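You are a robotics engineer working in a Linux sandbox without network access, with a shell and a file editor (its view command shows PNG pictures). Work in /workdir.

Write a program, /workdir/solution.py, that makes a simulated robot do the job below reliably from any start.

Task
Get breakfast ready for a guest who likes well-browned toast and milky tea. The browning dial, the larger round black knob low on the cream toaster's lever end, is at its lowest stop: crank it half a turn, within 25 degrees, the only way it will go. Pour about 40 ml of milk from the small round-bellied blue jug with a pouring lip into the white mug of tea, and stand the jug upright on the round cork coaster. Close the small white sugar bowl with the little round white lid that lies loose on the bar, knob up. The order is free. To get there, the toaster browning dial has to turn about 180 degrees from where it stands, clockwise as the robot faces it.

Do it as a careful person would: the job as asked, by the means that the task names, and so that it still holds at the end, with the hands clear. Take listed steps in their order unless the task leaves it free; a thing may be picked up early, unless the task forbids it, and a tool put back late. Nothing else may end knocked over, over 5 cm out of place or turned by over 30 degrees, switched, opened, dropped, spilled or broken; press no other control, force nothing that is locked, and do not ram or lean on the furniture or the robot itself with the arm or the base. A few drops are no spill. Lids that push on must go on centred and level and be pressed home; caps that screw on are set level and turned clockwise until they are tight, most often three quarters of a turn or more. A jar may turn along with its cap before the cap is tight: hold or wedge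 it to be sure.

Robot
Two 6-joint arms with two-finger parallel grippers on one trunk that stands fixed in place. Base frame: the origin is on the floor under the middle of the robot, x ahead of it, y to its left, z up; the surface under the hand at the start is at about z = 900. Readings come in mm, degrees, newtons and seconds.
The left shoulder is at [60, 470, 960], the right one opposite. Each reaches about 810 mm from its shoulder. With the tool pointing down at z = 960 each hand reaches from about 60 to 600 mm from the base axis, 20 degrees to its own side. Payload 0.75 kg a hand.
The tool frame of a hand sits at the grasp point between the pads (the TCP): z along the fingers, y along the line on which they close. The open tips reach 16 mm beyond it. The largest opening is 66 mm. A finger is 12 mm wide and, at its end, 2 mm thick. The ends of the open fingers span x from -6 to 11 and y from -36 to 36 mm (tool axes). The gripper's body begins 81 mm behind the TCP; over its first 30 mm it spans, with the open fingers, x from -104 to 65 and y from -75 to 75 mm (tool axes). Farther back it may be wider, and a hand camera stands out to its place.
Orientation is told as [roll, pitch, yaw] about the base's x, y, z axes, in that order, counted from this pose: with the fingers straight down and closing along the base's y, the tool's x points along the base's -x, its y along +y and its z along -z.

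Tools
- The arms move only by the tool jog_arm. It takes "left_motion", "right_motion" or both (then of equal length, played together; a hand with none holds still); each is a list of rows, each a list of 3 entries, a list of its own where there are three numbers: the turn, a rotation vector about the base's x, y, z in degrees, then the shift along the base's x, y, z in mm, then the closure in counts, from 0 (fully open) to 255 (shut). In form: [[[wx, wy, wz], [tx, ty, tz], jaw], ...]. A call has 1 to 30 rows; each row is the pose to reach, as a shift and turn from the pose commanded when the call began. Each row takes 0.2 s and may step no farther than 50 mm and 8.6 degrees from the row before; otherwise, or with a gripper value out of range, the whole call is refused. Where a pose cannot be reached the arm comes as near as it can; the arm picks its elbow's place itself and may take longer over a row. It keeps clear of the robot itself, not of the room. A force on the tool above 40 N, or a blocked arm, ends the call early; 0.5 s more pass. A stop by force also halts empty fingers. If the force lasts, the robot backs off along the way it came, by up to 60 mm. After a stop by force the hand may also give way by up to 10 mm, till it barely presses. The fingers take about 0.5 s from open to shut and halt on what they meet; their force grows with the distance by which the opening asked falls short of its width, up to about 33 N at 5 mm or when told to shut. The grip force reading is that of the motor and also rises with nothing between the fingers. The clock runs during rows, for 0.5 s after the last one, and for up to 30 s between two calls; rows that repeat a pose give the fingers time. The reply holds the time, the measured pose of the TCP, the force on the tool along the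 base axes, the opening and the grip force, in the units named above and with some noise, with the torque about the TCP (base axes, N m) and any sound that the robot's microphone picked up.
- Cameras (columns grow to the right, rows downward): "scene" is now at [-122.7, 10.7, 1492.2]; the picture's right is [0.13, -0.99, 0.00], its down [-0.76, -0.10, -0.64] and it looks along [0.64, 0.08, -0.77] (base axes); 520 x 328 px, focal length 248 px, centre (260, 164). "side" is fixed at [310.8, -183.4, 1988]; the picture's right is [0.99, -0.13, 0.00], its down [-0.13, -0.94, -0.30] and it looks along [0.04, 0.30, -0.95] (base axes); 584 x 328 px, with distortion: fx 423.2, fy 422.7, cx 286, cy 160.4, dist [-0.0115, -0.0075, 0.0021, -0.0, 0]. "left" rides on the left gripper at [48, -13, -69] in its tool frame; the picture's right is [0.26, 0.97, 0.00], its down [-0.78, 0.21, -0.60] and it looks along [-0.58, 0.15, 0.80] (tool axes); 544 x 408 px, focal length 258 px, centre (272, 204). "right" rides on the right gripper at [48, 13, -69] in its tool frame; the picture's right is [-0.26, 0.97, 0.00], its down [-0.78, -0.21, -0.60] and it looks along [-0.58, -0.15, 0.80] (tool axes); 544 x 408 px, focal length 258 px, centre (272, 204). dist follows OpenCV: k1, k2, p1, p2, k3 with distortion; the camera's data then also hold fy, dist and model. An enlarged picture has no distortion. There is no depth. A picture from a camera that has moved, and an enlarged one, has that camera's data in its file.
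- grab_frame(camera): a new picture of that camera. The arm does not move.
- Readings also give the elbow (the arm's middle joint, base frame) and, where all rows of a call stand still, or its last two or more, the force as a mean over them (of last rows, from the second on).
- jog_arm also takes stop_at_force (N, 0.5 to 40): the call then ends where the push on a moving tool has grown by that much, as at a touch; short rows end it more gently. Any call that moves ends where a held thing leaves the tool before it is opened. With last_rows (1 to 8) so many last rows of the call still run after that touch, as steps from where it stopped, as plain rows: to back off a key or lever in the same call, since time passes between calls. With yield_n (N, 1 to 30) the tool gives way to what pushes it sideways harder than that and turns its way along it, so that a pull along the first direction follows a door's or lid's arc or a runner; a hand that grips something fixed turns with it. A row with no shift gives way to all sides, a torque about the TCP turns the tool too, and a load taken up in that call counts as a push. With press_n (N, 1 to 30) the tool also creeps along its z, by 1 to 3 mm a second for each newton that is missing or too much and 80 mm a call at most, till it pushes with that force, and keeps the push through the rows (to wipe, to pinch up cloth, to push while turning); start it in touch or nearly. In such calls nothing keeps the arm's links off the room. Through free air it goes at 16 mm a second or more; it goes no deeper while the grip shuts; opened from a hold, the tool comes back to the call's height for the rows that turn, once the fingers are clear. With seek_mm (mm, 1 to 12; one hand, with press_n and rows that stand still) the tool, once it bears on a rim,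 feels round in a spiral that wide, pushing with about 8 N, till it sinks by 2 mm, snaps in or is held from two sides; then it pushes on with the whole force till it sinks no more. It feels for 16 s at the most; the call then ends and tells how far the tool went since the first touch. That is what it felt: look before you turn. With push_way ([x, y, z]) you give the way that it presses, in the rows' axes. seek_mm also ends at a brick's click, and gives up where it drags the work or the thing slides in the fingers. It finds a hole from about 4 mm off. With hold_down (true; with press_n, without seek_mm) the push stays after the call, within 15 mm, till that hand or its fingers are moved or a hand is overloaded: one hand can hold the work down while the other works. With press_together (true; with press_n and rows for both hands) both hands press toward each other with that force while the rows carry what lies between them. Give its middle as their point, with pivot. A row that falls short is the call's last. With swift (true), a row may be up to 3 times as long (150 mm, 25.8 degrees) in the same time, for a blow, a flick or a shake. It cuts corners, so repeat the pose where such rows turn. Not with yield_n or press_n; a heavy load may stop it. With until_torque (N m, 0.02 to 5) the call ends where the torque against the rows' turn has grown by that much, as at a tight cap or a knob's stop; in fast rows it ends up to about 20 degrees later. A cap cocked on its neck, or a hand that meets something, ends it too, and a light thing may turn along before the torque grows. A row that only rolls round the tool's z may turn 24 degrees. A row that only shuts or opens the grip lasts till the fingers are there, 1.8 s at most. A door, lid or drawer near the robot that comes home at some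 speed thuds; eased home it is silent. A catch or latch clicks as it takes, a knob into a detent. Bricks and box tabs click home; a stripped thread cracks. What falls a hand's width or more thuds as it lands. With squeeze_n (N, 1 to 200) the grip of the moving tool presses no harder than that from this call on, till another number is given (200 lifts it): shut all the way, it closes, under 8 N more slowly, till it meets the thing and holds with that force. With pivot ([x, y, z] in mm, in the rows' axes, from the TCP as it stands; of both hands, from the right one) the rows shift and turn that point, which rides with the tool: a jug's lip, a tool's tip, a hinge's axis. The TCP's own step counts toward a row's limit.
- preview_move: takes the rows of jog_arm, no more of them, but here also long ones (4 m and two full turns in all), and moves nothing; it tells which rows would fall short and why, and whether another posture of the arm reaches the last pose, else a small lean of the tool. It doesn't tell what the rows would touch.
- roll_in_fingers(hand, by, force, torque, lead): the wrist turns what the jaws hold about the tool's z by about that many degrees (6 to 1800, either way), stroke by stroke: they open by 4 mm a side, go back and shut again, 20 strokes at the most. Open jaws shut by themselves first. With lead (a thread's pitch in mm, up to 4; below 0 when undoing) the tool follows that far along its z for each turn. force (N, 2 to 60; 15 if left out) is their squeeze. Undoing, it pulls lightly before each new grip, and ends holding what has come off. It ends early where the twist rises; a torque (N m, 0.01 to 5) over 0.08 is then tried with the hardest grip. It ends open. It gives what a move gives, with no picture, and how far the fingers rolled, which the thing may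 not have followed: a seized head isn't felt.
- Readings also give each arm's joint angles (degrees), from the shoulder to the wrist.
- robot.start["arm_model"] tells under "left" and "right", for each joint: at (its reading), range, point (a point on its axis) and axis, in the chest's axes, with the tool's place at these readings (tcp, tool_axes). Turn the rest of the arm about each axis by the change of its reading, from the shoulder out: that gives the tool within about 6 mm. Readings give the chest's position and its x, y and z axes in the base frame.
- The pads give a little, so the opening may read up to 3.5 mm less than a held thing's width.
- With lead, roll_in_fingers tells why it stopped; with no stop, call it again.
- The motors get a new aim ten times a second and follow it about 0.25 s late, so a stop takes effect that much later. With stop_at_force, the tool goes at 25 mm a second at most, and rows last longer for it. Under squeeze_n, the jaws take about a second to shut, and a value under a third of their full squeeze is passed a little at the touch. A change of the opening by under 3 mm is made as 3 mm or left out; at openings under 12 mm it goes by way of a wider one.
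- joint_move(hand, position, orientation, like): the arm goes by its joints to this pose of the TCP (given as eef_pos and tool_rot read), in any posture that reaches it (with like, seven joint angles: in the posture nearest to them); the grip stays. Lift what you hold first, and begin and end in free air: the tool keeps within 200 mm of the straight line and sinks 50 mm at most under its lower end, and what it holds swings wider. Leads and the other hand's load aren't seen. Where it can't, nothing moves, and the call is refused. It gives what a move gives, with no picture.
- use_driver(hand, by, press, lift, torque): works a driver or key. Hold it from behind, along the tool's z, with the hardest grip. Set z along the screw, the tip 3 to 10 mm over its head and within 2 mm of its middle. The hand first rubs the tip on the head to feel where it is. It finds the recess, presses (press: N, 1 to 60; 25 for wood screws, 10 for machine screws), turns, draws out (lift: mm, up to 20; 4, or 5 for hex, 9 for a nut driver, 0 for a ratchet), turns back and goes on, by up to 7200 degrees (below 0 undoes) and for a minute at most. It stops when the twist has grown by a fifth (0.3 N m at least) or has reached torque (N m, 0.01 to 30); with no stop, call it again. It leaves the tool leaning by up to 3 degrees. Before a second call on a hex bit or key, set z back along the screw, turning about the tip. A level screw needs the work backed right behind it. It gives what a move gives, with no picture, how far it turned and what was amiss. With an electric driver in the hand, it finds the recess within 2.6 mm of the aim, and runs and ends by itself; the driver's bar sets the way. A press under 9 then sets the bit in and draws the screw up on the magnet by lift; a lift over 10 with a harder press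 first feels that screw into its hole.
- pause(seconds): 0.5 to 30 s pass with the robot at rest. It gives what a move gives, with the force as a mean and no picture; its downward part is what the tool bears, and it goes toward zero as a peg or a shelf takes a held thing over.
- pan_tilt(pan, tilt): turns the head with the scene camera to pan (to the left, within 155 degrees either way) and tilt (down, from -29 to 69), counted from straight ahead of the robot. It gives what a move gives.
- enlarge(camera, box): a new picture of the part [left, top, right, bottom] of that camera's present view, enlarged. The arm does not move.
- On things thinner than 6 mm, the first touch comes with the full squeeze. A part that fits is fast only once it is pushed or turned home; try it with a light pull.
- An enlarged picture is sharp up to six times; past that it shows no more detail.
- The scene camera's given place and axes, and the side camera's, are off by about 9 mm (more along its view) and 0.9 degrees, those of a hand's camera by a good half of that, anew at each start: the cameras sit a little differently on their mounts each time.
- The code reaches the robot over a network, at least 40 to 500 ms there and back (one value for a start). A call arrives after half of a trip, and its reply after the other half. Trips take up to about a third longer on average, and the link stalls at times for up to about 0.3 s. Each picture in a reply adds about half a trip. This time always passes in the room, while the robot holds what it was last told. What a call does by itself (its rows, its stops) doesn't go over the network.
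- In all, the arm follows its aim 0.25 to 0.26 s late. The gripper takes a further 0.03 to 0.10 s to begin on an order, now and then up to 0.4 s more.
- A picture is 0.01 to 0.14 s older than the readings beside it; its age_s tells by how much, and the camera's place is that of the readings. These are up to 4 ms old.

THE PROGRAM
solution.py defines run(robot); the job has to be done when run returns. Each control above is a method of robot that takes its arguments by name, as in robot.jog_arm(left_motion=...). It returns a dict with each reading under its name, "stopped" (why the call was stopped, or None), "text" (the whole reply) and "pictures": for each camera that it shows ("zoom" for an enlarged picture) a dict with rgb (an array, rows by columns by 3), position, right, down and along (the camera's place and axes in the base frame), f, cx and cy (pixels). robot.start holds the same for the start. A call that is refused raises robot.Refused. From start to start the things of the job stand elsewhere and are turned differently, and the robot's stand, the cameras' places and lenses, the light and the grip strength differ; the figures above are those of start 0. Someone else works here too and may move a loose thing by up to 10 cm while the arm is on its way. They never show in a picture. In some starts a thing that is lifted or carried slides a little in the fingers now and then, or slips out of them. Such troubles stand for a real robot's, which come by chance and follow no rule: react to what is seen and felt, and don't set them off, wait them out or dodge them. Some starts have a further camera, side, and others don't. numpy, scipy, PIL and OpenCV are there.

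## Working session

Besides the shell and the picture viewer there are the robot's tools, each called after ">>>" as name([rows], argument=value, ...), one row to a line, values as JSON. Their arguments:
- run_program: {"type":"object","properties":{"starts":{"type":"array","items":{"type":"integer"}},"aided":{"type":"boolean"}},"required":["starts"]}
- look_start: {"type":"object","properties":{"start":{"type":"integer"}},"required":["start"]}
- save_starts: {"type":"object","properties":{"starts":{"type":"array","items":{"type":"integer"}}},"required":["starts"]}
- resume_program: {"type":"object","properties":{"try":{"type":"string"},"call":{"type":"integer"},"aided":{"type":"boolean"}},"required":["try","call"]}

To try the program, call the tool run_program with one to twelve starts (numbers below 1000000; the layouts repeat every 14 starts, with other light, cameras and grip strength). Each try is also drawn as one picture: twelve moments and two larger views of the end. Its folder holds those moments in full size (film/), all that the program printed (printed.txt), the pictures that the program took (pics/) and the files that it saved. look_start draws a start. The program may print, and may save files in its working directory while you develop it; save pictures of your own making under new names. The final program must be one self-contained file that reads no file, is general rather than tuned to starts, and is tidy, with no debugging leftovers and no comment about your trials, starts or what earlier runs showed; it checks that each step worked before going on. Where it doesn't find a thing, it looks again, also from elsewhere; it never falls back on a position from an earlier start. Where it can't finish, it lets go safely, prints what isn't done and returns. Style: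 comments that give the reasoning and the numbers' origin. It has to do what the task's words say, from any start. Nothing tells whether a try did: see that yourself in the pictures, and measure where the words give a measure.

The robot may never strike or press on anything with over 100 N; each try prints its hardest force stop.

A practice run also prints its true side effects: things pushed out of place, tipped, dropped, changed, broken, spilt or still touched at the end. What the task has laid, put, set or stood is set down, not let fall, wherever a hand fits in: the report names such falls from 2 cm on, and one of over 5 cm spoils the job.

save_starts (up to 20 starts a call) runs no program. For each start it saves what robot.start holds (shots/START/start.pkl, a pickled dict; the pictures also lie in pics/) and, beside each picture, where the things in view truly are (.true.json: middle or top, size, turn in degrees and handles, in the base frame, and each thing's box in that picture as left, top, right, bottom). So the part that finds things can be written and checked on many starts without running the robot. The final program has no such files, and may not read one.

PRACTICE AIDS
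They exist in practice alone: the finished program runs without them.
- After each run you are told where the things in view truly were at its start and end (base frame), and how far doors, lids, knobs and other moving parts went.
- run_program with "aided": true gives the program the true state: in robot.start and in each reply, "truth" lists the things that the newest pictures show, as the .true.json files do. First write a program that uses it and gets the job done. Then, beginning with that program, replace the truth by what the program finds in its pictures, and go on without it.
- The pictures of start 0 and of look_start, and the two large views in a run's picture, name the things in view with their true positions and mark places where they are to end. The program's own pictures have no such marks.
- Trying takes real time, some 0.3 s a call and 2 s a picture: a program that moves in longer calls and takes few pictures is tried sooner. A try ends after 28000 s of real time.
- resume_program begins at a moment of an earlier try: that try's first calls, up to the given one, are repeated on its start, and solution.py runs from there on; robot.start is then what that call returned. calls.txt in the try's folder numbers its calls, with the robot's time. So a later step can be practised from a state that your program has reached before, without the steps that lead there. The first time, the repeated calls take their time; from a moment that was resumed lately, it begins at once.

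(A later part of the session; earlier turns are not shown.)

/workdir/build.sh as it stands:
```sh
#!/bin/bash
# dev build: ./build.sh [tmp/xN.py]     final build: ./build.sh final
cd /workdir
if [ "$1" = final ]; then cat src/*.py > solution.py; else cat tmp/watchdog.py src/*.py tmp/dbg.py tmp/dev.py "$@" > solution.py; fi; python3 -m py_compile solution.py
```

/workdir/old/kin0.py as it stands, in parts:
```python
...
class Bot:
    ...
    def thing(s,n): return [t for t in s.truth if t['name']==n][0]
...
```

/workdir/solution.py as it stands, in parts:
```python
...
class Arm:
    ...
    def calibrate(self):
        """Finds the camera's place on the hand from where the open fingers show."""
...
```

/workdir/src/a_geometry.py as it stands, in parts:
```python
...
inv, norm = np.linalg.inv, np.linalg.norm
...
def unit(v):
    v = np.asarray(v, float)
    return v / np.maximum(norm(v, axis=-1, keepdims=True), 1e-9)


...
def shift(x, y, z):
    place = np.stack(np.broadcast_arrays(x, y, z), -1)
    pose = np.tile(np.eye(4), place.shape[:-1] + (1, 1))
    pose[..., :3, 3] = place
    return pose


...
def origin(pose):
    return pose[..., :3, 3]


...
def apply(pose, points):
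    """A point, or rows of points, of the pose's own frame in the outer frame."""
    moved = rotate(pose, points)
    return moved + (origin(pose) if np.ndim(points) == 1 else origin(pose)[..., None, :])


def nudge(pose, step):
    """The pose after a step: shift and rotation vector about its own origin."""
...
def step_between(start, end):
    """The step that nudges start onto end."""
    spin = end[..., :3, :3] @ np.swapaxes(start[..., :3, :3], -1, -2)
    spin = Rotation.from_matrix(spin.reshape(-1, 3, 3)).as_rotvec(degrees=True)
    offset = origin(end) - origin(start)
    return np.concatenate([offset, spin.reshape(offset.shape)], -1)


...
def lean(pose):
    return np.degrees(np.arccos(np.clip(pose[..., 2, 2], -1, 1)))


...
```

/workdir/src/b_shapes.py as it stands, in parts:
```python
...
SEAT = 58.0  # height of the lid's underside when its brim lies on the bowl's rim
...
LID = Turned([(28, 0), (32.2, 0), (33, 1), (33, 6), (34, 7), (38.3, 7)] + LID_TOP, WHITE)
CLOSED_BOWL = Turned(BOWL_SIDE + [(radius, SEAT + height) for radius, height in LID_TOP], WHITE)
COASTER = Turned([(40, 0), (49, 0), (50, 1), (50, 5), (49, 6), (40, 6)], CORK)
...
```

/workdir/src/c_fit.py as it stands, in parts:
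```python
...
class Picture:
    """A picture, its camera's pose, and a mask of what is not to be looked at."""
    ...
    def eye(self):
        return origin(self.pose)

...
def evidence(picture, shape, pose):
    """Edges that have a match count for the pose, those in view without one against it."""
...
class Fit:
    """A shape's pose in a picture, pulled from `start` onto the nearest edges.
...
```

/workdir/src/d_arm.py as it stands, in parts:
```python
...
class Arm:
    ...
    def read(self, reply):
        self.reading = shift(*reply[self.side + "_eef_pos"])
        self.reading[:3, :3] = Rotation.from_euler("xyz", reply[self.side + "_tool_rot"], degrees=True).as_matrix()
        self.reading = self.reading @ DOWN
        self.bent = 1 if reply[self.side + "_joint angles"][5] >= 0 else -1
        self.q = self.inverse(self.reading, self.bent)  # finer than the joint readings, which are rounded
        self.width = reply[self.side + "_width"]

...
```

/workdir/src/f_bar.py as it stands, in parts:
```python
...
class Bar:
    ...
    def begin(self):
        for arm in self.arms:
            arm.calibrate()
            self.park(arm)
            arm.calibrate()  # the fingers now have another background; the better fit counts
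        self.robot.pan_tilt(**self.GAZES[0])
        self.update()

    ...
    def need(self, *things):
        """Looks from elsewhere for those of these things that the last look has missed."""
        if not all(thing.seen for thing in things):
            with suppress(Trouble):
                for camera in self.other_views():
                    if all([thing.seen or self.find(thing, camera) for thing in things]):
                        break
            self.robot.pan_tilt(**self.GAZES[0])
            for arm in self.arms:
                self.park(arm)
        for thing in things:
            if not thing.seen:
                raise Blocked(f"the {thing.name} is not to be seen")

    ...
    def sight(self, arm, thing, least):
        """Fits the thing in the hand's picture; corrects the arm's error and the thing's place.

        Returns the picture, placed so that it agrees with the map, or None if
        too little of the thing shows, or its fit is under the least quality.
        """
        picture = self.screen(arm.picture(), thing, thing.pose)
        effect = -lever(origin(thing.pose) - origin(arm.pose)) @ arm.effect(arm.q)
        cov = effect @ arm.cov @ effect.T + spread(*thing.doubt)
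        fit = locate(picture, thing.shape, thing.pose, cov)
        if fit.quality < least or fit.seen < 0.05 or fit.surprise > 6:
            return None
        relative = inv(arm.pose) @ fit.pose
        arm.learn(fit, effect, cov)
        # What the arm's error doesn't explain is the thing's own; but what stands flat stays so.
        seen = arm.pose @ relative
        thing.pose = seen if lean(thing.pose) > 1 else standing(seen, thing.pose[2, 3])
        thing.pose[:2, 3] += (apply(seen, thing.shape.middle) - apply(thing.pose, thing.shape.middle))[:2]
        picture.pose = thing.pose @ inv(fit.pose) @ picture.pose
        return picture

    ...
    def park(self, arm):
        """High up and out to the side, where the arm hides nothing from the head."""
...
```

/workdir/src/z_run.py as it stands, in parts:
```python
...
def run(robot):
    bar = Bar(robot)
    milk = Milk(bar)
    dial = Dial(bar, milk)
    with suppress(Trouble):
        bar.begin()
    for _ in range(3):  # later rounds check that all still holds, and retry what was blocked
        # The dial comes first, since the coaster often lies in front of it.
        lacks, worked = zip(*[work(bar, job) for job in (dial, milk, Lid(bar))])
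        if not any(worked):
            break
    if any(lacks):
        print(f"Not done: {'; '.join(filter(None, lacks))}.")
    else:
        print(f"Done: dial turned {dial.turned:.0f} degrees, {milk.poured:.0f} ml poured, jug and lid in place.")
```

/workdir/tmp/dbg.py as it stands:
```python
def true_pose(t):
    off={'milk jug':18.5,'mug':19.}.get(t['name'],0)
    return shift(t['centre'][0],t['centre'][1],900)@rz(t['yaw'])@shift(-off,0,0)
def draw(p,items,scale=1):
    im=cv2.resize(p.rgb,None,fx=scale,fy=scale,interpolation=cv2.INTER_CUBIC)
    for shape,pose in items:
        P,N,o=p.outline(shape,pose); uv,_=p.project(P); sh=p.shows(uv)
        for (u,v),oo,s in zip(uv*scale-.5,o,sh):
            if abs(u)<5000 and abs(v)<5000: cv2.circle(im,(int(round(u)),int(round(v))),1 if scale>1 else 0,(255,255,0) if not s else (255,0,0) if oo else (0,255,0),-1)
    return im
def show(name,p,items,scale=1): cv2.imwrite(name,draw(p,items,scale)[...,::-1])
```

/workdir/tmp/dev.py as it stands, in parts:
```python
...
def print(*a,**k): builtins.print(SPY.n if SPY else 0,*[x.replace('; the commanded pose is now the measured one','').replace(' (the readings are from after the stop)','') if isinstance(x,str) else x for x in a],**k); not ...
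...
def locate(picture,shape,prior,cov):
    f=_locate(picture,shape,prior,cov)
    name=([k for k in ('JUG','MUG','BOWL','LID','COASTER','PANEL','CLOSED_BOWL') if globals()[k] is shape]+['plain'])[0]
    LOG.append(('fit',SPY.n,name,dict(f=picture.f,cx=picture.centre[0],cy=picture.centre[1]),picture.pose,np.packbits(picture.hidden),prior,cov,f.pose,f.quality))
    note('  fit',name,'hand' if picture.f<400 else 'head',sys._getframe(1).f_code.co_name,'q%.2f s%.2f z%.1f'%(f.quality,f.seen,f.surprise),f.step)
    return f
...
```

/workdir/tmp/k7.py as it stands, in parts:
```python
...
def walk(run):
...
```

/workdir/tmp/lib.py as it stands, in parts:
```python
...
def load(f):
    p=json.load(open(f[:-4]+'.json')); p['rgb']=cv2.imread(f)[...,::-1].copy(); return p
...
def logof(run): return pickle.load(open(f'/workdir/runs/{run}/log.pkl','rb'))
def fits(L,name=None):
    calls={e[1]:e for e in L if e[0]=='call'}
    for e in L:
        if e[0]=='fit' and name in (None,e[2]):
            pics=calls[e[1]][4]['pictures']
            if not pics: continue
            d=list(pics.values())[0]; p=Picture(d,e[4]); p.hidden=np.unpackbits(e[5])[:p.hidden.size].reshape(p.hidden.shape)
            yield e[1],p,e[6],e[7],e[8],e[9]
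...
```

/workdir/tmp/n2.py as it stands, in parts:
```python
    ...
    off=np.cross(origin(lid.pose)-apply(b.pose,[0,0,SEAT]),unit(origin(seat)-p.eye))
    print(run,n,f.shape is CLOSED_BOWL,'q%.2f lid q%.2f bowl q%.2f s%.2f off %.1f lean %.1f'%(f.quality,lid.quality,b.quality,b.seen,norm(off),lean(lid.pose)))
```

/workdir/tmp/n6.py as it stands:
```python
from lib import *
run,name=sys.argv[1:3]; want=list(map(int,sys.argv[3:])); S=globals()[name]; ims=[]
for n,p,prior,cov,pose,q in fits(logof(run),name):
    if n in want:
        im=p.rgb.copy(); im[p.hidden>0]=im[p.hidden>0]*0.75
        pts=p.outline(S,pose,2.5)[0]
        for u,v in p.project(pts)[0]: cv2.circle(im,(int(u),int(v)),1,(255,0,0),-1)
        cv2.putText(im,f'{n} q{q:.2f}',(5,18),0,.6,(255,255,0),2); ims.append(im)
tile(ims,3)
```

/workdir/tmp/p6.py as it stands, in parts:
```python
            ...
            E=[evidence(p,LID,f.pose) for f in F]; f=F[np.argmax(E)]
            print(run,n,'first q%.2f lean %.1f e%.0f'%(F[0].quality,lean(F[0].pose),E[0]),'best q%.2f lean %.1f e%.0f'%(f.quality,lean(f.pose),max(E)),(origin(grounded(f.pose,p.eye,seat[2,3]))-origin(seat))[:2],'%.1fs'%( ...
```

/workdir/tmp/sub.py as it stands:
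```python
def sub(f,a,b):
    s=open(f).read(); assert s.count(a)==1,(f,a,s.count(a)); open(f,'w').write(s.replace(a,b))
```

```bash
cd /workdir/runs; awk '$1>=118 && $1<=160' 024_start208/detail.txt | grep -v "head identify\|update"; echo; awk '$1>=150 && $1<=200' 024_start209/detail.txt | grep -v "head identify\|update"; cd ../tmp; python3 n6.py 024_start207 JUG 88 104 120 123 125
```

```text
118   fit MUG head confirm q0.82 s1.00 z3.0 [-33.6   0.7  29.    1.   -0.5  -0. ]
118   tea 68.5
118 measure True 68.5 ml 0.0 tilt 48.0
118 >> take jug right [354.5 -39.5] dip 35 aside -30
121 travel right [ 0.6 -0.1 -2.9 -0.4 -0.1 -0.2] clear 59.0
122   fit JUG hand sight q0.83 s0.64 z1.4 [  3.9 -20.7   8.1  -2.9  -1.9  -1.9]
127 settle [ 1.7 -0.2 -2.3] [ 0.  -0.   0.1]
128   fit JUG hand sight q0.81 s0.64 z0.7 [ 0.7 -0.1 -1.1  0.   0.1  0. ]
132 settle [0.4 0.2 0.4] [-0.2 -0.2 -0. ]
133   fit JUG hand sight q0.93 s0.33 z0.7 [ 0.3  0.4 -0.8 -0.  -0.1 -0.3]
133 settle [ 0.7 -0.2  0.5] [-0.1 -0.2  0.3]
134 set_jaw 255 58.8
135   fit JUG hand in_fingers q0.86 s0.30 z0.5 [-1.   0.6  0.8  0.5  0.4 -0.3]
137   fit JUG hand in_fingers q0.92 s0.29 z0.2 [ 0.5 -0.1  0.1 -0.1 -0.1 -0.2]
137 grip vs plan [ 2.1  0.3 -0.3  0.6  0.6  0.6]
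137 >> pour [  8.1 130.  -33. ]
138 travel right [-2.1  1.3  4.1  0.7  0.2 -0.2] clear 36.0
139 travel right [ 1.3 -2.6 -1.  -0.2 -0.1 -0.5] clear 21.0
140   fit JUG hand in_fingers q0.88 s0.29 z0.3 [-0.9  0.2 -0.2  0.1  0.2 -0.4]
142   fit JUG head watch_load q0.98 s0.19 z1.5 [-5.6 -7.7 11.8 -0.1 -1.  -0.1]
143 travel right [-2.5  1.   0.7  0.4 -0.1 -0.1] clear 44.0
144   fit JUG hand in_fingers q0.91 s0.38 z1.8 [ 3.6  7.  -2.3  4.1 -1.4  2.7]
146   fit JUG head watch_load q0.32 s0.35 z2.2 [-2.7 16.   3.7  0.2  1.2  0.5]
147   fit MUG head confirm q0.84 s1.00 z3.1 [-34.    0.7  29.2   1.1  -0.6  -0.1]
147   tea 68.5
147 measure True 68.5 ml 0.0 tilt 48.0
149 travel right [ 1.6 -0.2 -0.5  0.   0.1 -0.2] clear 23.0
150   fit JUG hand in_fingers q0.91 s0.37 z1.4 [ 6.2  2.5  0.2  1.3 -3.9  1. ]
150 >> poured 0.0 tilt 48.0
151 travel right [-3.3  0.7 -0.6  0.3  0.5 -0.1] clear 32.0
152   fit JUG hand in_fingers q0.86 s0.37 z0.2 [-0.7 -0.4 -0.1 -0.1  0.2  0.2]
154   fit JUG head watch_load q0.80 s0.05 z0.5 [-2.5 -1.4  0.2 -0.  -0.1  0.1]
159 settle [0.9 3.3 1.5] [0.5 0.  0.2]

153   fit JUG hand in_fingers q0.92 s0.36 z0.3 [-0.1  0.9  0.6  0.1 -0.2  0.2]
155   fit JUG head watch_load q0.85 s0.17 z2.4 [-5.1  5.6 -5.  -0.9 -0.5  0.1]
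156   fit MUG head confirm q0.53 s0.60 z1.0 [ 8.8 -1.5 -9.6  0.  -0.5 -0.5]
156   tea None
156 measure False 68.5 ml 0.0 tilt 63.8
159 travel left [-1.3  0.9 -2.  -0.2  0.4  0.2] clear 54.0
161   fit MUG head confirm q0.65 s1.00 z1.4 [ 14.1  -2.6 -16.4   0.2  -0.   -0. ]
161   tea 68.5
161 measure True 68.5 ml 0.0 tilt 63.8
162 travel left [-2.1  0.4 -3.8  0.2  0.4  0.3] clear 37.0
163   fit JUG hand in_fingers q0.90 s0.36 z0.3 [-0.3  0.3 -0.1 -0.2  0.2  0.2]
165   fit MUG head confirm q0.67 s1.00 z1.4 [ 14.3  -2.6 -16.6   0.2   0.   -0.1]
167 settle [-0.9 -0.5 -0.6] [-0.2  0.3  0.5]
171   fit JUG hand in_fingers q0.91 s0.36 z0.1 [ 0.1  0.   0.1  0.1  0.  -0.1]
173   fit JUG head watch_load q0.56 s0.29 z2.6 [-6.1  5.8 -4.7 -0.9 -0.6  0.1]
174   fit MUG head confirm q0.45 s0.37 z0.5 [ 4.1 -0.6 -3.8 -0.  -0.  -1. ]
174   tea None
174 measure False 68.5 ml 0.0 tilt 69.7
177 travel left [-0.2  0.8 -2.7  0.   0.7  0.1] clear 73.0
179   fit MUG head confirm q0.67 s1.00 z1.4 [ 14.1  -2.5 -16.3   0.3  -0.1   0. ]
179   tea 73.5
179 measure True 68.5 ml 18.1 tilt 69.7
180 travel left [ 0.3  1.6 -1.8  0.2  0.2  0.4] clear 40.0
181   fit JUG hand in_fingers q0.91 s0.36 z0.2 [ 0.1 -0.2 -0.1 -0.2 -0.3  0.2]
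183   fit MUG head confirm q0.66 s1.00 z1.3 [ 14.   -2.6 -16.2   0.1  -0.1   0.1]
184 travel left [-0.8  0.5 -2.2 -0.   0.3 -0.1] clear 38.0
185   fit JUG hand in_fingers q0.95 s0.36 z0.1 [-0.1 -0.2 -0.1 -0.1  0.1 -0.1]
185 >> poured 18.1 tilt 69.7
186 travel left [-1.7  1.9 -2.3  0.3  0.4  0. ] clear 35.0
188 travel left [ 0.7  1.2 -3.1  0.8  0.   0. ] clear 66.0
189 travel left [-0.   2.3 -0.1  0.3 -0.1  0.2] clear 68.0
190   fit JUG hand in_fingers q0.92 s0.36 z1.0 [ 0.4 -0.3  0.1 -1.   0.5  1.2]
192   fit JUG head watch_load q0.82 s0.65 z3.7 [ 25.5   3.2 -18.5  -0.3   1.2  -0.3]
193   fit COASTER head confirm q0.48 s0.75 z1.1 [ 8.8  4.6 -6.2 -0.1 -0.  -0. ]
198 settle [ 1.   2.3 -1.6] [ 0.5 -0.7 -0.3]
200 touch_down [ 0.8  0.2  1.4 -0.4 -0.4  0.9]
```

View /workdir/tmp/m.png

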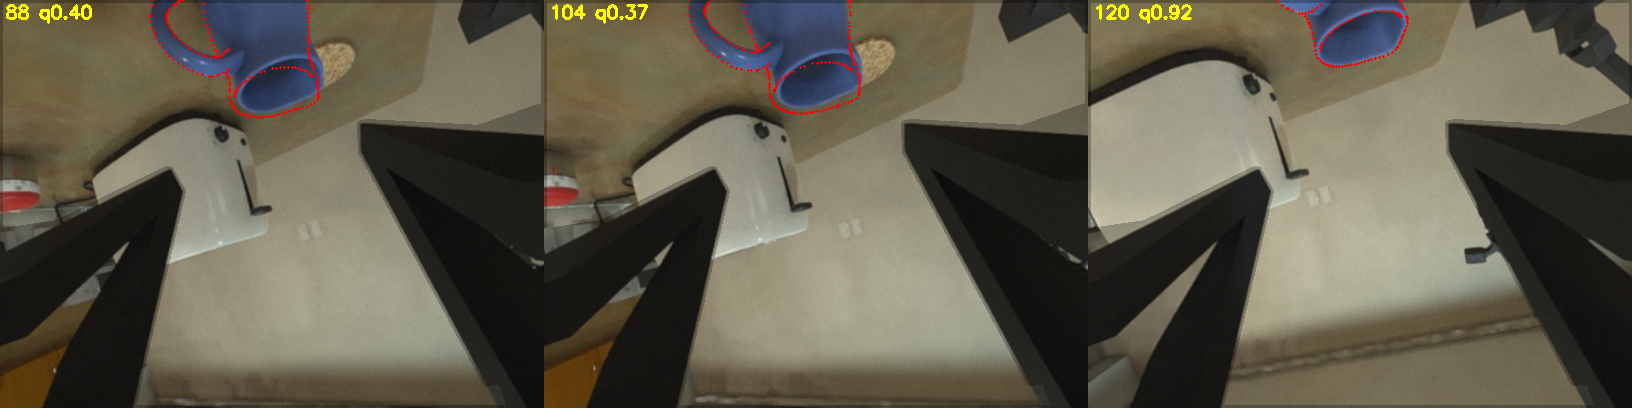

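```bash
cd /workdir/tmp && cat > q7.py <<'E'
from lib import *
out=[]
for f in sorted(glob.glob('/workdir/runs/02[0234]_start*/log.pkl')):
    run=f.split('/')[-2]; det=open(f.replace('log.pkl','detail.txt')).read().split('\n')
    sights={(int(l.split()[0]),l.split()[2]) for l in det if ' hand sight ' in l}
    L=logof(run); calls={e[1]:e for e in L if e[0]=='call'}
    for e in L:
        if e[0]=='fit' and (e[1],e[2]) in sights and e[9]<0.8:
            d=list(calls[e[1]][4]['pictures'].values())[0]
            out.append((run,e,d))
pickle.dump(out,open('weak.pkl','wb')); print(len(out))
import collections; print(collections.Counter(o[1][2] for o in out))
E
python3 q7.py
cat > q8.py <<'E'
from lib import *
W=pickle.load(open('weak.pkl','rb'))
def wider(p,S,best,prior,cov):
    mid=shift(*apply(best.pose,S.middle)); fits=[best]
    for _ in range(2):
        for w in np.vstack([np.zeros(3),4*np.eye(3),-4*np.eye(3)]):
            mid=shift(*apply(best.pose,S.middle))
            st=nudge(mid,np.r_[0,0,0,w])@inv(mid)@best.pose
            fits.append(Fit(p,S,st,prior,cov,(8,8,6,5,4,3,2,1.5,1,1)))
        best=max(fits,key=Fit.merit)
        if best.quality>.8: break
    return best
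for run,e,d in W:
    if e[9]>0.7: continue
    p=Picture(d,e[4]); p.hidden=np.unpackbits(e[5])[:p.hidden.size].reshape(p.hidden.shape); S=globals()[e[2]]; prior,cov=e[6],e[7]
    a=locate(p,S,prior,cov); 
    b=Fit(p,S,a.pose,prior,cov,(8,8,8,6,6,5,4,3,2,1.5,1,1))
    t=time.time(); c=wider(p,S,a,prior,cov)
    print(run,e[1],e[2],'q %.2f s%.2f z%.1f | %.2f z%.1f | %.2f z%.1f s%.2f'%(a.quality,a.seen,a.surprise,b.quality,b.surprise,c.quality,c.surprise,c.seen),step_between(a.pose,c.pose).round(1),'%.1fs'%(time.time()-t),flush=True)
E
python3 q8.py
```

```text
78
Counter({'LID': 33, 'JUG': 22, 'BOWL': 17, 'PANEL': 6})
022_start53 253 LID q 0.69 s0.97 z0.6 | 0.69 z0.6 | 0.69 z0.6 s0.97 [-0.  0.  0. -0.  0.  0.] 0.3s
022_start53 257 LID q 0.22 s1.00 z0.2 | 0.18 z0.4 | 0.22 z0.2 s1.00 [0. 0. 0. 0. 0. 0.] 0.3s
022_start53 276 LID q 0.68 s0.97 z0.7 | 0.67 z0.7 | 0.68 z0.7 s0.97 [0. 0. 0. 0. 0. 0.] 0.3s
022_start57 320 LID q 0.18 s1.00 z0.6 | 0.17 z0.6 | 0.19 z0.6 s1.00 [ 0.   0.  -0.1 -0.   0.  -0. ] 0.3s
022_start57 357 BOWL q 0.68 s0.41 z0.1 | 0.68 z0.1 | 0.68 z0.1 s0.41 [0. 0. 0. 0. 0. 0.] 0.3s
022_start59 292 LID q 0.66 s0.86 z0.3 | 0.66 z0.2 | 0.66 z0.2 s0.86 [ 0.  0. -0. -0. -0.  0.] 0.3s
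023_start17 258 LID q 0.20 s0.89 z0.4 | 0.19 z0.4 | 0.24 z0.5 s0.89 [-0.6 -0.2  0.1  0.  -0.  -0. ] 0.3s
023_start17 301 BOWL q 0.00 s0.00 z0.0 | 0.00 z0.0 | 0.00 z0.0 s0.00 [0. 0. 0. 0. 0. 0.] 0.0s
023_start21 220 BOWL q 0.69 s0.27 z0.5 | 0.68 z0.5 | 0.69 z0.5 s0.27 [0. 0. 0. 0. 0. 0.] 0.3s
023_start22 235 LID q 0.66 s0.97 z0.7 | 0.66 z0.7 | 0.66 z0.7 s0.97 [ 0.  0. -0.  0. -0.  0.] 0.3s
023_start26 306 LID q 0.21 s1.00 z0.3 | 0.21 z0.3 | 0.22 z0.3 s1.00 [ 0.2 -0.  -0.  -0.  -0.   0. ] 0.3s
023_start29 352 BOWL q 0.00 s0.00 z0.0 | 0.00 z0.0 | 0.00 z0.0 s0.00 [0. 0. 0. 0. 0. 0.] 0.0s
023_start39 253 JUG q 0.52 s0.79 z3.7 | 0.70 z4.0 | 0.71 z4.0 s0.79 [ 1.2 -2.1 -0.8  0.5 -1.  -0.3] 0.8s
023_start39 255 JUG q 0.64 s0.78 z1.5 | 0.67 z1.5 | 0.67 z1.6 s0.78 [ 0.1 -0.2  0.   0.  -0.1 -0. ] 0.8s
023_start39 319 LID q 0.69 s0.88 z2.1 | 0.69 z2.1 | 0.69 z2.1 s0.88 [ 0.  0. -0.  0.  0. -0.] 0.3s
023_start39 340 BOWL q 0.00 s0.00 z0.0 | 0.00 z0.0 | 0.00 z0.0 s0.00 [0. 0. 0. 0. 0. 0.] 0.0s
023_start5 244 LID q 0.69 s1.00 z1.1 | 0.69 z1.1 | 0.69 z1.1 s1.00 [0. 0. 0. 0. 0. 0.] 0.3s
024_start17 211 JUG q 0.70 s0.85 z1.0 | 0.67 z1.0 | 0.71 z1.0 s0.85 [ 0.1 -0.1 -0.1  0.   0.  -0. ] 0.8s
024_start17 259 LID q 0.08 s0.87 z0.3 | 0.09 z0.3 | 0.09 z0.3 s0.87 [ 0.   0.1 -0.1  0.   0.  -0. ] 0.3s
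024_start17 298 BOWL q 0.00 s0.00 z0.0 | 0.00 z0.0 | 0.00 z0.0 s0.00 [0. 0. 0. 0. 0. 0.] 0.0s
024_start203 181 LID q 0.70 s0.86 z0.9 | 0.70 z0.8 | 0.70 z0.9 s0.86 [0. 0. 0. 0. 0. 0.] 0.3s
024_start207 88 JUG q 0.40 s0.71 z1.4 | 0.94 z2.9 | 0.95 z2.9 s0.72 [ 2.5 -6.3 -1.4 -3.6 -4.5  1.4] 0.4s
024_start207 104 JUG q 0.37 s0.67 z1.2 | 0.91 z2.9 | 0.92 z2.9 s0.68 [ 4.2 -4.4 -3.3 -3.4 -4.5  1.3] 0.4s
024_start208 325 BOWL q 0.00 s0.00 z0.0 | 0.00 z0.0 | 0.00 z0.0 s0.00 [0. 0. 0. 0. 0. 0.] 0.0s
024_start209 306 LID q 0.53 s1.00 z2.1 | 0.53 z2.1 | 0.58 z2.1 s1.00 [ 0.1  0.  -0.6 -0.   0.2 -0. ] 0.3s
024_start39 102 JUG q 0.45 s0.79 z1.7 | 0.92 z2.8 | 0.93 z2.8 s0.77 [ 1.2 -4.6 -3.  -3.1 -3.   2.8] 0.4s
024_start39 118 JUG q 0.51 s0.79 z2.3 | 0.93 z2.9 | 0.93 z2.9 s0.77 [ 1.1 -3.6  1.5 -1.7 -2.5 -0.9] 0.4s
024_start39 120 JUG q 0.64 s0.75 z2.0 | 0.63 z2.0 | 0.64 z2.0 s0.75 [0. 0. 0. 0. 0. 0.] 0.7s
024_start39 122 JUG q 0.67 s0.40 z0.8 | 0.66 z0.8 | 0.68 z0.8 s0.40 [ 0.  0.  0.  0.  0. -0.] 0.7s
024_start39 290 LID q 0.67 s0.83 z2.7 | 0.67 z2.7 | 0.67 z2.7 s0.84 [ 0. -0. -0. -0.  0.  0.] 0.3s
024_start39 309 BOWL q 0.00 s0.00 z0.0 | 0.00 z0.0 | 0.00 z0.0 s0.00 [0. 0. 0. 0. 0. 0.] 0.0s
```

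```bash
cd /workdir/tmp && cat p6.py; cat > q9.py <<'E'
from lib import *
for f in sorted(glob.glob('/workdir/runs/02[0234]_start*/log.pkl')):
    run=f.split('/')[-2]; L=logof(run); F=[e for e in L if e[0]=='fit']; calls={e[1]:e for e in L if e[0]=='call'}
    ns=sorted({int(l.split()[0]) for l in open(f.replace('log.pkl','detail.txt')) if 'BOWL head lack' in l})
    for n in ns[:-1] if len(ns)>1 else ns:
        es=[e for e in F if e[1]==n]; d=list(calls[n][4]['pictures'].values())[0]; p=Picture(d,es[0][4]); p.hidden=np.unpackbits(es[0][5])[:p.hidden.size].reshape(p.hidden.shape)
        lids=[e for e in es if e[2]=='LID']; bowl=[e for e in es if e[2]=='BOWL'][-1]
        lid=max(lids,key=lambda e:evidence(p,LID,e[8]))
        off=np.cross(origin(lid[8])-apply(bowl[8],[0,0,SEAT]),unit(origin(lids[0][6])-p.eye))
        cb=[e for e in F if e[1]<n and e[2] in('BOWL','CLOSED_BOWL')][-2:]
        print(run,n,'off %.1f'%norm(off),off,'lean %.1f'%lean(lid[8]),'bowl lean %.1f'%lean(bowl[8]),'q %.2f %.2f'%(lid[9],bowl[9]),[(e[2],round(e[9],2)) for e in cb])
E
python3 q9.py
```

```text
from lib import *
ims=[]
for run in sys.argv[1:]:
    L=logof(run); lines=open(f'../runs/{run}/detail.txt').read().split('\n')
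    ns=[int(l.split()[0]) for l in lines if 'LID head lack' in l]
    last=None
    for n,p,prior,cov,pose,q in fits(L,'LID'):
        if n in ns and (last is None or norm(origin(pose)-last)>1.5) and n<260+1000*('21_start39' not in run):
            last=origin(pose); ns.remove(n)
            p.hidden[3:-3,3:-3]=0; p.gradients={}
            class C: whole=p; lean=0.9
            seat=prior; cov=Camera.doubt(C,seat,7,1)+spread(0,0,2,3,3,0); t0=time.time()
            F=[locate(p,LID,s,cov) for s in [seat]+[seat@rz(w)@ry(12) for w in range(0,360,45)]]
            E=[evidence(p,LID,f.pose) for f in F]; f=F[np.argmax(E)]
            print(run,n,'first q%.2f lean %.1f e%.0f'%(F[0].quality,lean(F[0].pose),E[0]),'best q%.2f lean %.1f e%.0f'%(f.quality,lean(f.pose),max(E)),(origin(grounded(f.pose,p.eye,seat[2,3]))-origin(seat))[:2],'%.1fs'%(time.time()-t0))
022_start50 260 off 1.3 [-0.82  0.26 -0.96] lean 1.2 bowl lean 0.1 q 0.57 0.66 [('BOWL', np.float64(0.42)), ('CLOSED_BOWL', np.float64(0.55))]
022_start51 219 off 1.3 [-1.01 -0.14 -0.72] lean 1.2 bowl lean 0.2 q 0.75 0.83 [('BOWL', np.float64(0.5)), ('CLOSED_BOWL', np.float64(0.62))]
022_start52 241 off 0.4 [ 0.3  -0.09  0.26] lean 1.2 bowl lean 0.1 q 0.66 0.70 [('BOWL', np.float64(0.39)), ('CLOSED_BOWL', np.float64(0.66))]
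022_start53 320 off 1.6 [-0.45  1.32 -0.79] lean 0.9 bowl lean 0.0 q 0.81 0.89 [('BOWL', np.float64(0.46)), ('CLOSED_BOWL', np.float64(0.79))]
022_start54 322 off 0.8 [-0.31  0.62 -0.46] lean 0.7 bowl lean 0.1 q 0.72 0.85 [('BOWL', np.float64(0.53)), ('CLOSED_BOWL', np.float64(0.84))]
022_start55 253 off 1.1 [-0.89 -0.11 -0.63] lean 0.6 bowl lean 0.2 q 0.60 0.89 [('BOWL', np.float64(0.42)), ('CLOSED_BOWL', np.float64(0.64))]
022_start56 281 off 1.7 [-1.3   0.04 -1.08] lean 0.9 bowl lean 0.2 q 0.73 0.63 [('BOWL', np.float64(0.34)), ('CLOSED_BOWL', np.float64(0.56))]
022_start57 374 off 2.1 [ 0.15  2.01 -0.53] lean 0.6 bowl lean 0.1 q 0.56 0.53 [('BOWL', np.float64(0.39)), ('CLOSED_BOWL', np.float64(0.71))]
022_start58 155 off 0.8 [-0.42  0.41 -0.56] lean 0.9 bowl lean 0.2 q 0.84 0.80 [('BOWL', np.float64(0.51)), ('CLOSED_BOWL', np.float64(0.83))]
022_start58 324 off 0.9 [-0.41  0.56 -0.63] lean 0.9 bowl lean 0.2 q 0.77 0.82 [('BOWL', np.float64(0.5)), ('CLOSED_BOWL', np.float64(0.82))]
022_start59 328 off 1.2 [-0.96 -0.37 -0.67] lean 1.3 bowl lean 0.2 q 0.66 0.92 [('BOWL', np.float64(0.56)), ('CLOSED_BOWL', np.float64(0.69))]
022_start60 296 off 0.4 [-0.21  0.13 -0.25] lean 1.5 bowl lean 0.1 q 0.67 0.82 [('BOWL', np.float64(0.43)), ('CLOSED_BOWL', np.float64(0.79))]
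022_start61 260 off 0.7 [-0.36  0.34 -0.43] lean 0.5 bowl lean 0.1 q 0.49 0.64 [('BOWL', np.float64(0.38)), ('CLOSED_BOWL', np.float64(0.73))]
023_start15 372 off 0.9 [-0.46 -0.73 -0.22] lean 1.1 bowl lean 0.1 q 0.70 0.63 [('BOWL', np.float64(0.46)), ('CLOSED_BOWL', np.float64(0.69))]
023_start17 321 off 1.0 [ 0.51 -0.66  0.61] lean 0.3 bowl lean 0.1 q 0.84 0.90 [('BOWL', np.float64(0.47)), ('CLOSED_BOWL', np.float64(0.81))]
023_start21 237 off 0.5 [-0.26  0.37 -0.28] lean 0.9 bowl lean 0.2 q 0.55 0.94 [('BOWL', np.float64(0.49)), ('CLOSED_BOWL', np.float64(0.81))]
023_start22 271 off 0.7 [-0.03  0.65 -0.29] lean 1.9 bowl lean 0.2 q 0.78 0.76 [('BOWL', np.float64(0.5)), ('CLOSED_BOWL', np.float64(0.76))]
023_start26 365 off 1.0 [-0.27  0.89 -0.48] lean 0.8 bowl lean 0.2 q 0.71 0.78 [('BOWL', np.float64(0.48)), ('CLOSED_BOWL', np.float64(0.8))]
023_start29 369 off 0.7 [-0.5  -0.07 -0.5 ] lean 1.0 bowl lean 0.1 q 0.70 0.72 [('BOWL', np.float64(0.43)), ('CLOSED_BOWL', np.float64(0.69))]
023_start39 357 off 0.8 [0.31 0.69 0.01] lean 1.9 bowl lean 0.2 q 0.77 0.80 [('BOWL', np.float64(0.53)), ('CLOSED_BOWL', np.float64(0.8))]
023_start5 283 off 1.0 [-0.44 -0.79 -0.4 ] lean 1.1 bowl lean 0.1 q 0.70 0.46 [('BOWL', np.float64(0.44)), ('CLOSED_BOWL', np.float64(0.63))]
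024_start17 318 off 1.0 [-0.18 -0.96  0.14] lean 0.2 bowl lean 0.1 q 0.87 0.92 [('BOWL', np.float64(0.6)), ('CLOSED_BOWL', np.float64(0.78))]
024_start200 327 off 0.8 [-0.08  0.62 -0.48] lean 1.5 bowl lean 0.2 q 0.85 0.89 [('BOWL', np.float64(0.55)), ('CLOSED_BOWL', np.float64(0.88))]
024_start201 271 off 1.0 [0.23 0.94 0.19] lean 1.2 bowl lean 0.1 q 0.58 0.64 [('BOWL', np.float64(0.42)), ('CLOSED_BOWL', np.float64(0.71))]
024_start202 266 off 0.6 [-0.34  0.38 -0.38] lean 1.5 bowl lean 0.2 q 0.65 0.51 [('BOWL', np.float64(0.4)), ('CLOSED_BOWL', np.float64(0.55))]
024_start203 222 off 0.4 [0.13 0.35 0.07] lean 0.8 bowl lean 0.1 q 0.67 0.68 [('BOWL', np.float64(0.41)), ('CLOSED_BOWL', np.float64(0.58))]
024_start204 268 off 0.9 [-0.58  0.19 -0.68] lean 1.4 bowl lean 0.2 q 0.72 0.79 [('BOWL', np.float64(0.46)), ('CLOSED_BOWL', np.float64(0.69))]
024_start205 261 off 0.8 [-0.59  0.33 -0.51] lean 0.7 bowl lean 0.2 q 0.76 0.79 [('BOWL', np.float64(0.38)), ('CLOSED_BOWL', np.float64(0.68))]
024_start206 239 off 0.3 [0.24 0.18 0.15] lean 0.2 bowl lean 0.1 q 0.71 0.74 [('BOWL', np.float64(0.39)), ('CLOSED_BOWL', np.float64(0.69))]
024_start207 332 off 2.9 [-0.36  2.56 -1.25] lean 1.3 bowl lean 0.2 q 0.80 0.72 [('BOWL', np.float64(0.5)), ('CLOSED_BOWL', np.float64(0.76))]
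024_start207 374 off 2.2 [-0.95  1.47 -1.35] lean 1.3 bowl lean 0.2 q 0.80 0.71 [('BOWL', np.float64(0.48)), ('CLOSED_BOWL', np.float64(0.6))]
024_start208 344 off 1.1 [-0.28  0.93 -0.51] lean 0.8 bowl lean 0.0 q 0.65 0.79 [('BOWL', np.float64(0.42)), ('CLOSED_BOWL', np.float64(0.73))]
024_start209 342 off 0.5 [-0.37 -0.35 -0.1 ] lean 2.2 bowl lean 0.3 q 0.76 0.91 [('BOWL', np.float64(0.48)), ('CLOSED_BOWL', np.float64(0.88))]
024_start39 328 off 0.4 [-0.02  0.35 -0.13] lean 1.9 bowl lean 0.2 q 0.75 0.78 [('BOWL', np.float64(0.5)), ('CLOSED_BOWL', np.float64(0.81))]
```

```bash
cd /workdir && python3 - <<'E'
exec(open('tmp/sub.py').read())
sub('src/f_bar.py','''        fit = locate(picture, thing.shape, thing.pose, cov)
        if fit.quality < least or''','''        fit = locate(picture, thing.shape, thing.pose, cov)
        if fit.quality < 0.8:  # the search covers shifts only; a hand that leans by 5 degrees more needs a longer pull
            pulled = Fit(picture, thing.shape, fit.pose, thing.pose, cov, (8, 8, 8, 6, 6, 5, 4, 3, 2, 1.5, 1, 1))
            fit = max(fit, pulled, key=Fit.merit)
        if fit.quality < least or''')
E
grep -H "Trouble" runs/0{1[4-9],2[0-4]}_*/printed.txt | sed 's/runs.//; s/.printed.txt//' | cut -c1-150 | grep -v "^021"
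```

```text
017_start15:292 Trouble with the milk: the left arm was stopped: stopped in row 8 (left hand): the held thing left the tool.
017_start17:257 Trouble with the lid: the lid is not where it was.
017_start21:137 Trouble with the milk: the left arm was stopped: stopped in row 8 (left hand): the force on the tool passed its limit at 40 N.
017_start22:208 Trouble with the milk: the jug has slid in the fingers.
017_start22:244 Trouble with the milk: the left arm was stopped: stopped in row 11 (left hand): the held thing left the tool.
017_start22:276 Trouble with the milk: the left arm was stopped: stopped in row 18 (left hand): the held thing left the tool.
017_start22:337 Trouble with the lid: the lid is not where it was.
017_start26:230 Trouble with the milk: the right arm was stopped: stopped in row 5 (right hand): the force on the tool passed its limit at 40 N.
017_start5:110 Trouble with the milk: the jug has slid in the fingers.
017_start5:215 Trouble with the milk: the jug has slid in the fingers.
018_start21:97 Trouble with the milk: the jug has slid toward the fingers' ends.
018_start21:179 Trouble with the milk: the left arm was stopped: stopped in row 5 (left hand): the force on the tool passed its limit at 40 N.
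018_start21:228 Trouble with the milk: the jug has slid toward the fingers' ends.
018_start21:449 Trouble with the lid: the right arm was stopped: stopped in row 8 (right hand): the held thing left the tool.
018_start21:474 Trouble with the lid: the right arm was stopped: stopped in row 5 (right hand): the held thing left the tool.
018_start29:232 Trouble with the milk: the jug is not in the fingers as it was.
018_start29:288 Trouble with the milk: the jug is not in the fingers as it was.
018_start29:386 Trouble with the milk: the right arm was stopped: stopped in row 8 (right hand): the force on the tool passed its limit at 40 N.
018_start39:275 Trouble with the lid: the sugar bowl is not where it was.
018_start39:316 Trouble with the lid: the sugar bowl is not where it was.
018_start39:361 Trouble with the lid: the sugar bowl is not where it was.
018_start39:402 Trouble with the lid: the sugar bowl is not where it was.
018_start44:18 Trouble with the dial: a move of the left arm was refused: it found no way there; nothing moved.
022_start53:257 Trouble with the lid: the lid is not where it was.
022_start57:320 Trouble with the lid: the lid is not where it was.
022_start59:137 Trouble with the milk: the right arm was stopped: stopped in row 6 (right hand): the held thing left the tool.
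023_start17:258 Trouble with the lid: the lid is not where it was.
023_start22:102 Trouble with the milk: the right arm was stopped: stopped in row 9 (right hand): the held thing left the tool.
023_start26:306 Trouble with the lid: the lid is not where it was.
023_start39:260 Trouble with the milk: the jug has slid toward the fingers' ends.
024_start17:259 Trouble with the lid: the lid is not where it was.
024_start207:88 Trouble with the milk: the jug is not where it was.
024_start207:104 Trouble with the milk: the jug is not where it was.
024_start39:102 Trouble with the milk: the jug is not where it was.
```

```bash
cd /workdir && python3 - <<'E'
exec(open('tmp/sub.py').read())
sub('src/f_bar.py','''            self.park(arm)
            arm.calibrate()  #''','''            with suppress(Trouble):  # an arm that stays where it is only hides a part of the bar
                self.park(arm)
            arm.calibrate()  #''')
sub('src/z_run.py','''    with suppress(Trouble):
        bar.begin()
''','''    bar.begin()
''')
E
./build.sh final; awk 'length>120{print FILENAME": "FNR": "length}' src/*.py; python3 -m pyflakes solution.py 2>&1 | head; python3 - <<'E'
import ast,re,collections
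s=open('/workdir/solution.py').read(); t=ast.parse(s)
words=collections.Counter(re.findall(r'[A-Za-z_]\w*',s))
names=set()
for n in ast.walk(t):
    if isinstance(n,(ast.FunctionDef,ast.ClassDef)): names.add(n.name)
    if isinstance(n,ast.Name) and isinstance(n.ctx,ast.Store): names.add(n.id)
    if isinstance(n,ast.Attribute) and isinstance(n.ctx,ast.Store): names.add(n.attr)
    if isinstance(n,ast.arg): names.add(n.arg)
print([n for n in names if words[n]<2])
# unused locals / args
for f in ast.walk(t):
    if isinstance(f,ast.FunctionDef):
        st={n.id for n in ast.walk(f) if isinstance(n,ast.Name) and isinstance(n.ctx,ast.Store)}|{a.arg for a in f.args.args}
        ld={n.id for n in ast.walk(f) if isinstance(n,ast.Name) and isinstance(n.ctx,ast.Load)}
        u=st-ld-{'_','self'}
        if u: print(f.name,u)
attrs_st={n.attr for n in ast.walk(t) if isinstance(n,ast.Attribute) and isinstance(n.ctx,ast.Store)}
attrs_ld={n.attr for n in ast.walk(t) if isinstance(n,ast.Attribute) and isinstance(n.ctx,ast.Load)}
print(attrs_st-attrs_ld)
E
grep -n -i "trial\|start [0-9]\|starts\b\|earlier\|\brun\b\|runs\b\|tried\|practice\|debug\|print(" solution.py | cut -c1-170; wc solution.py; grep -n -B3 -A1 "^# ---" solution.py | head -90
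```

```text
src/b_shapes.py: 146: 121
src/f_bar.py: 16: 121
python3.13: No module named pyflakes
[]
{'radius'}
512:    starts = [prior]
519:        starts += [nudge(prior, likely @ offsets[i]) for i in peaks(offsets, scores, 3, 6)]
520:    return max((Fit(picture, shape, start, prior, cov) for start in starts), key=Fit.merit)
1337:DRY_TILT = 48  # the jug would have to be well over half full to run at this tilt
1343:    The lip is 11 mm short of the mug's middle, since the stream runs forward,
1510:        """Aims a little short. Until milk is seen to run, no step can give more than 30 ml."""
1679:        """Follows the white line that runs from 3 to 10 mm out on the dial's face."""
1794:        starts = [seat] + [seat @ rz(way) @ ry(12) for way in range(0, 360, 45)]  # a brim in the mouth leans by 12
1795:        lid = max((locate(picture, LID, start, cov) for start in starts), key=lambda f: evidence(picture, LID, f.pose))
1858:            print(f"Trouble with {job.name}: {trouble}.")
1866:def run(robot):
1877:        print(f"Not done: {'; '.join(filter(None, lacks))}.")
1879:        print(f"Done: dial turned {dial.turned:.0f} degrees, {milk.poured:.0f} ml poured, jug and lid in place.")
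 1879 11810 93081 solution.py
36-    """Trying again is of no use until something else has changed."""
37-
38-
39:# ---------------------------------------------------------------- geometry
40-# These helpers also take arrays of angles and stacks of poses.
--
154-    return np.arange(-int(reach / step), int(reach / step) + 1) * step
155-
156-
157:# ------------------------------------------------------------------ shapes
158-# A shape tells which edges it shows to an eye: points on them, their outward
--
334-    return finger_points(blade, width) + finger_points(root, width)
335-
336-
337:# ------------------------------------------------ fitting shapes to pictures
338-
--
542-    return best
543-
544-
545:# -------------------------------------------------------------------- arms
546-# Lengths, the upper arm's bend and the ranges (less a few degrees) are those of
--
851-        self.glide(self.raised(shift(x, y, 0) @ self.pose, z), 10)
852-
853-
854:# --------------------------------------------------- things and finding them
855-
--
965-        return self.place(data)
966-
967-
968:# ------------------------------------------------ the bar: map and ways across
969-
--
1297-                    break
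1298-
1299-
1300:# -------------------------------------------------------------------- milk
1301-
--
1636-                    raise
1637-                outlook = self.outlook(allowed)
1638-        raise Trouble("this hold of the jug leads no further")
1639:# -------------------------------------------------------------------- dial
1640-
--
1747-        bar.withdraw(arm)
1748-
1749-
1750:# --------------------------------------------------------------------- lid
1751-
--
1839-        bar.leave(arm, place())
1840-
1841-
1842:# --------------------------------------------------------------- the whole job
1843-
```

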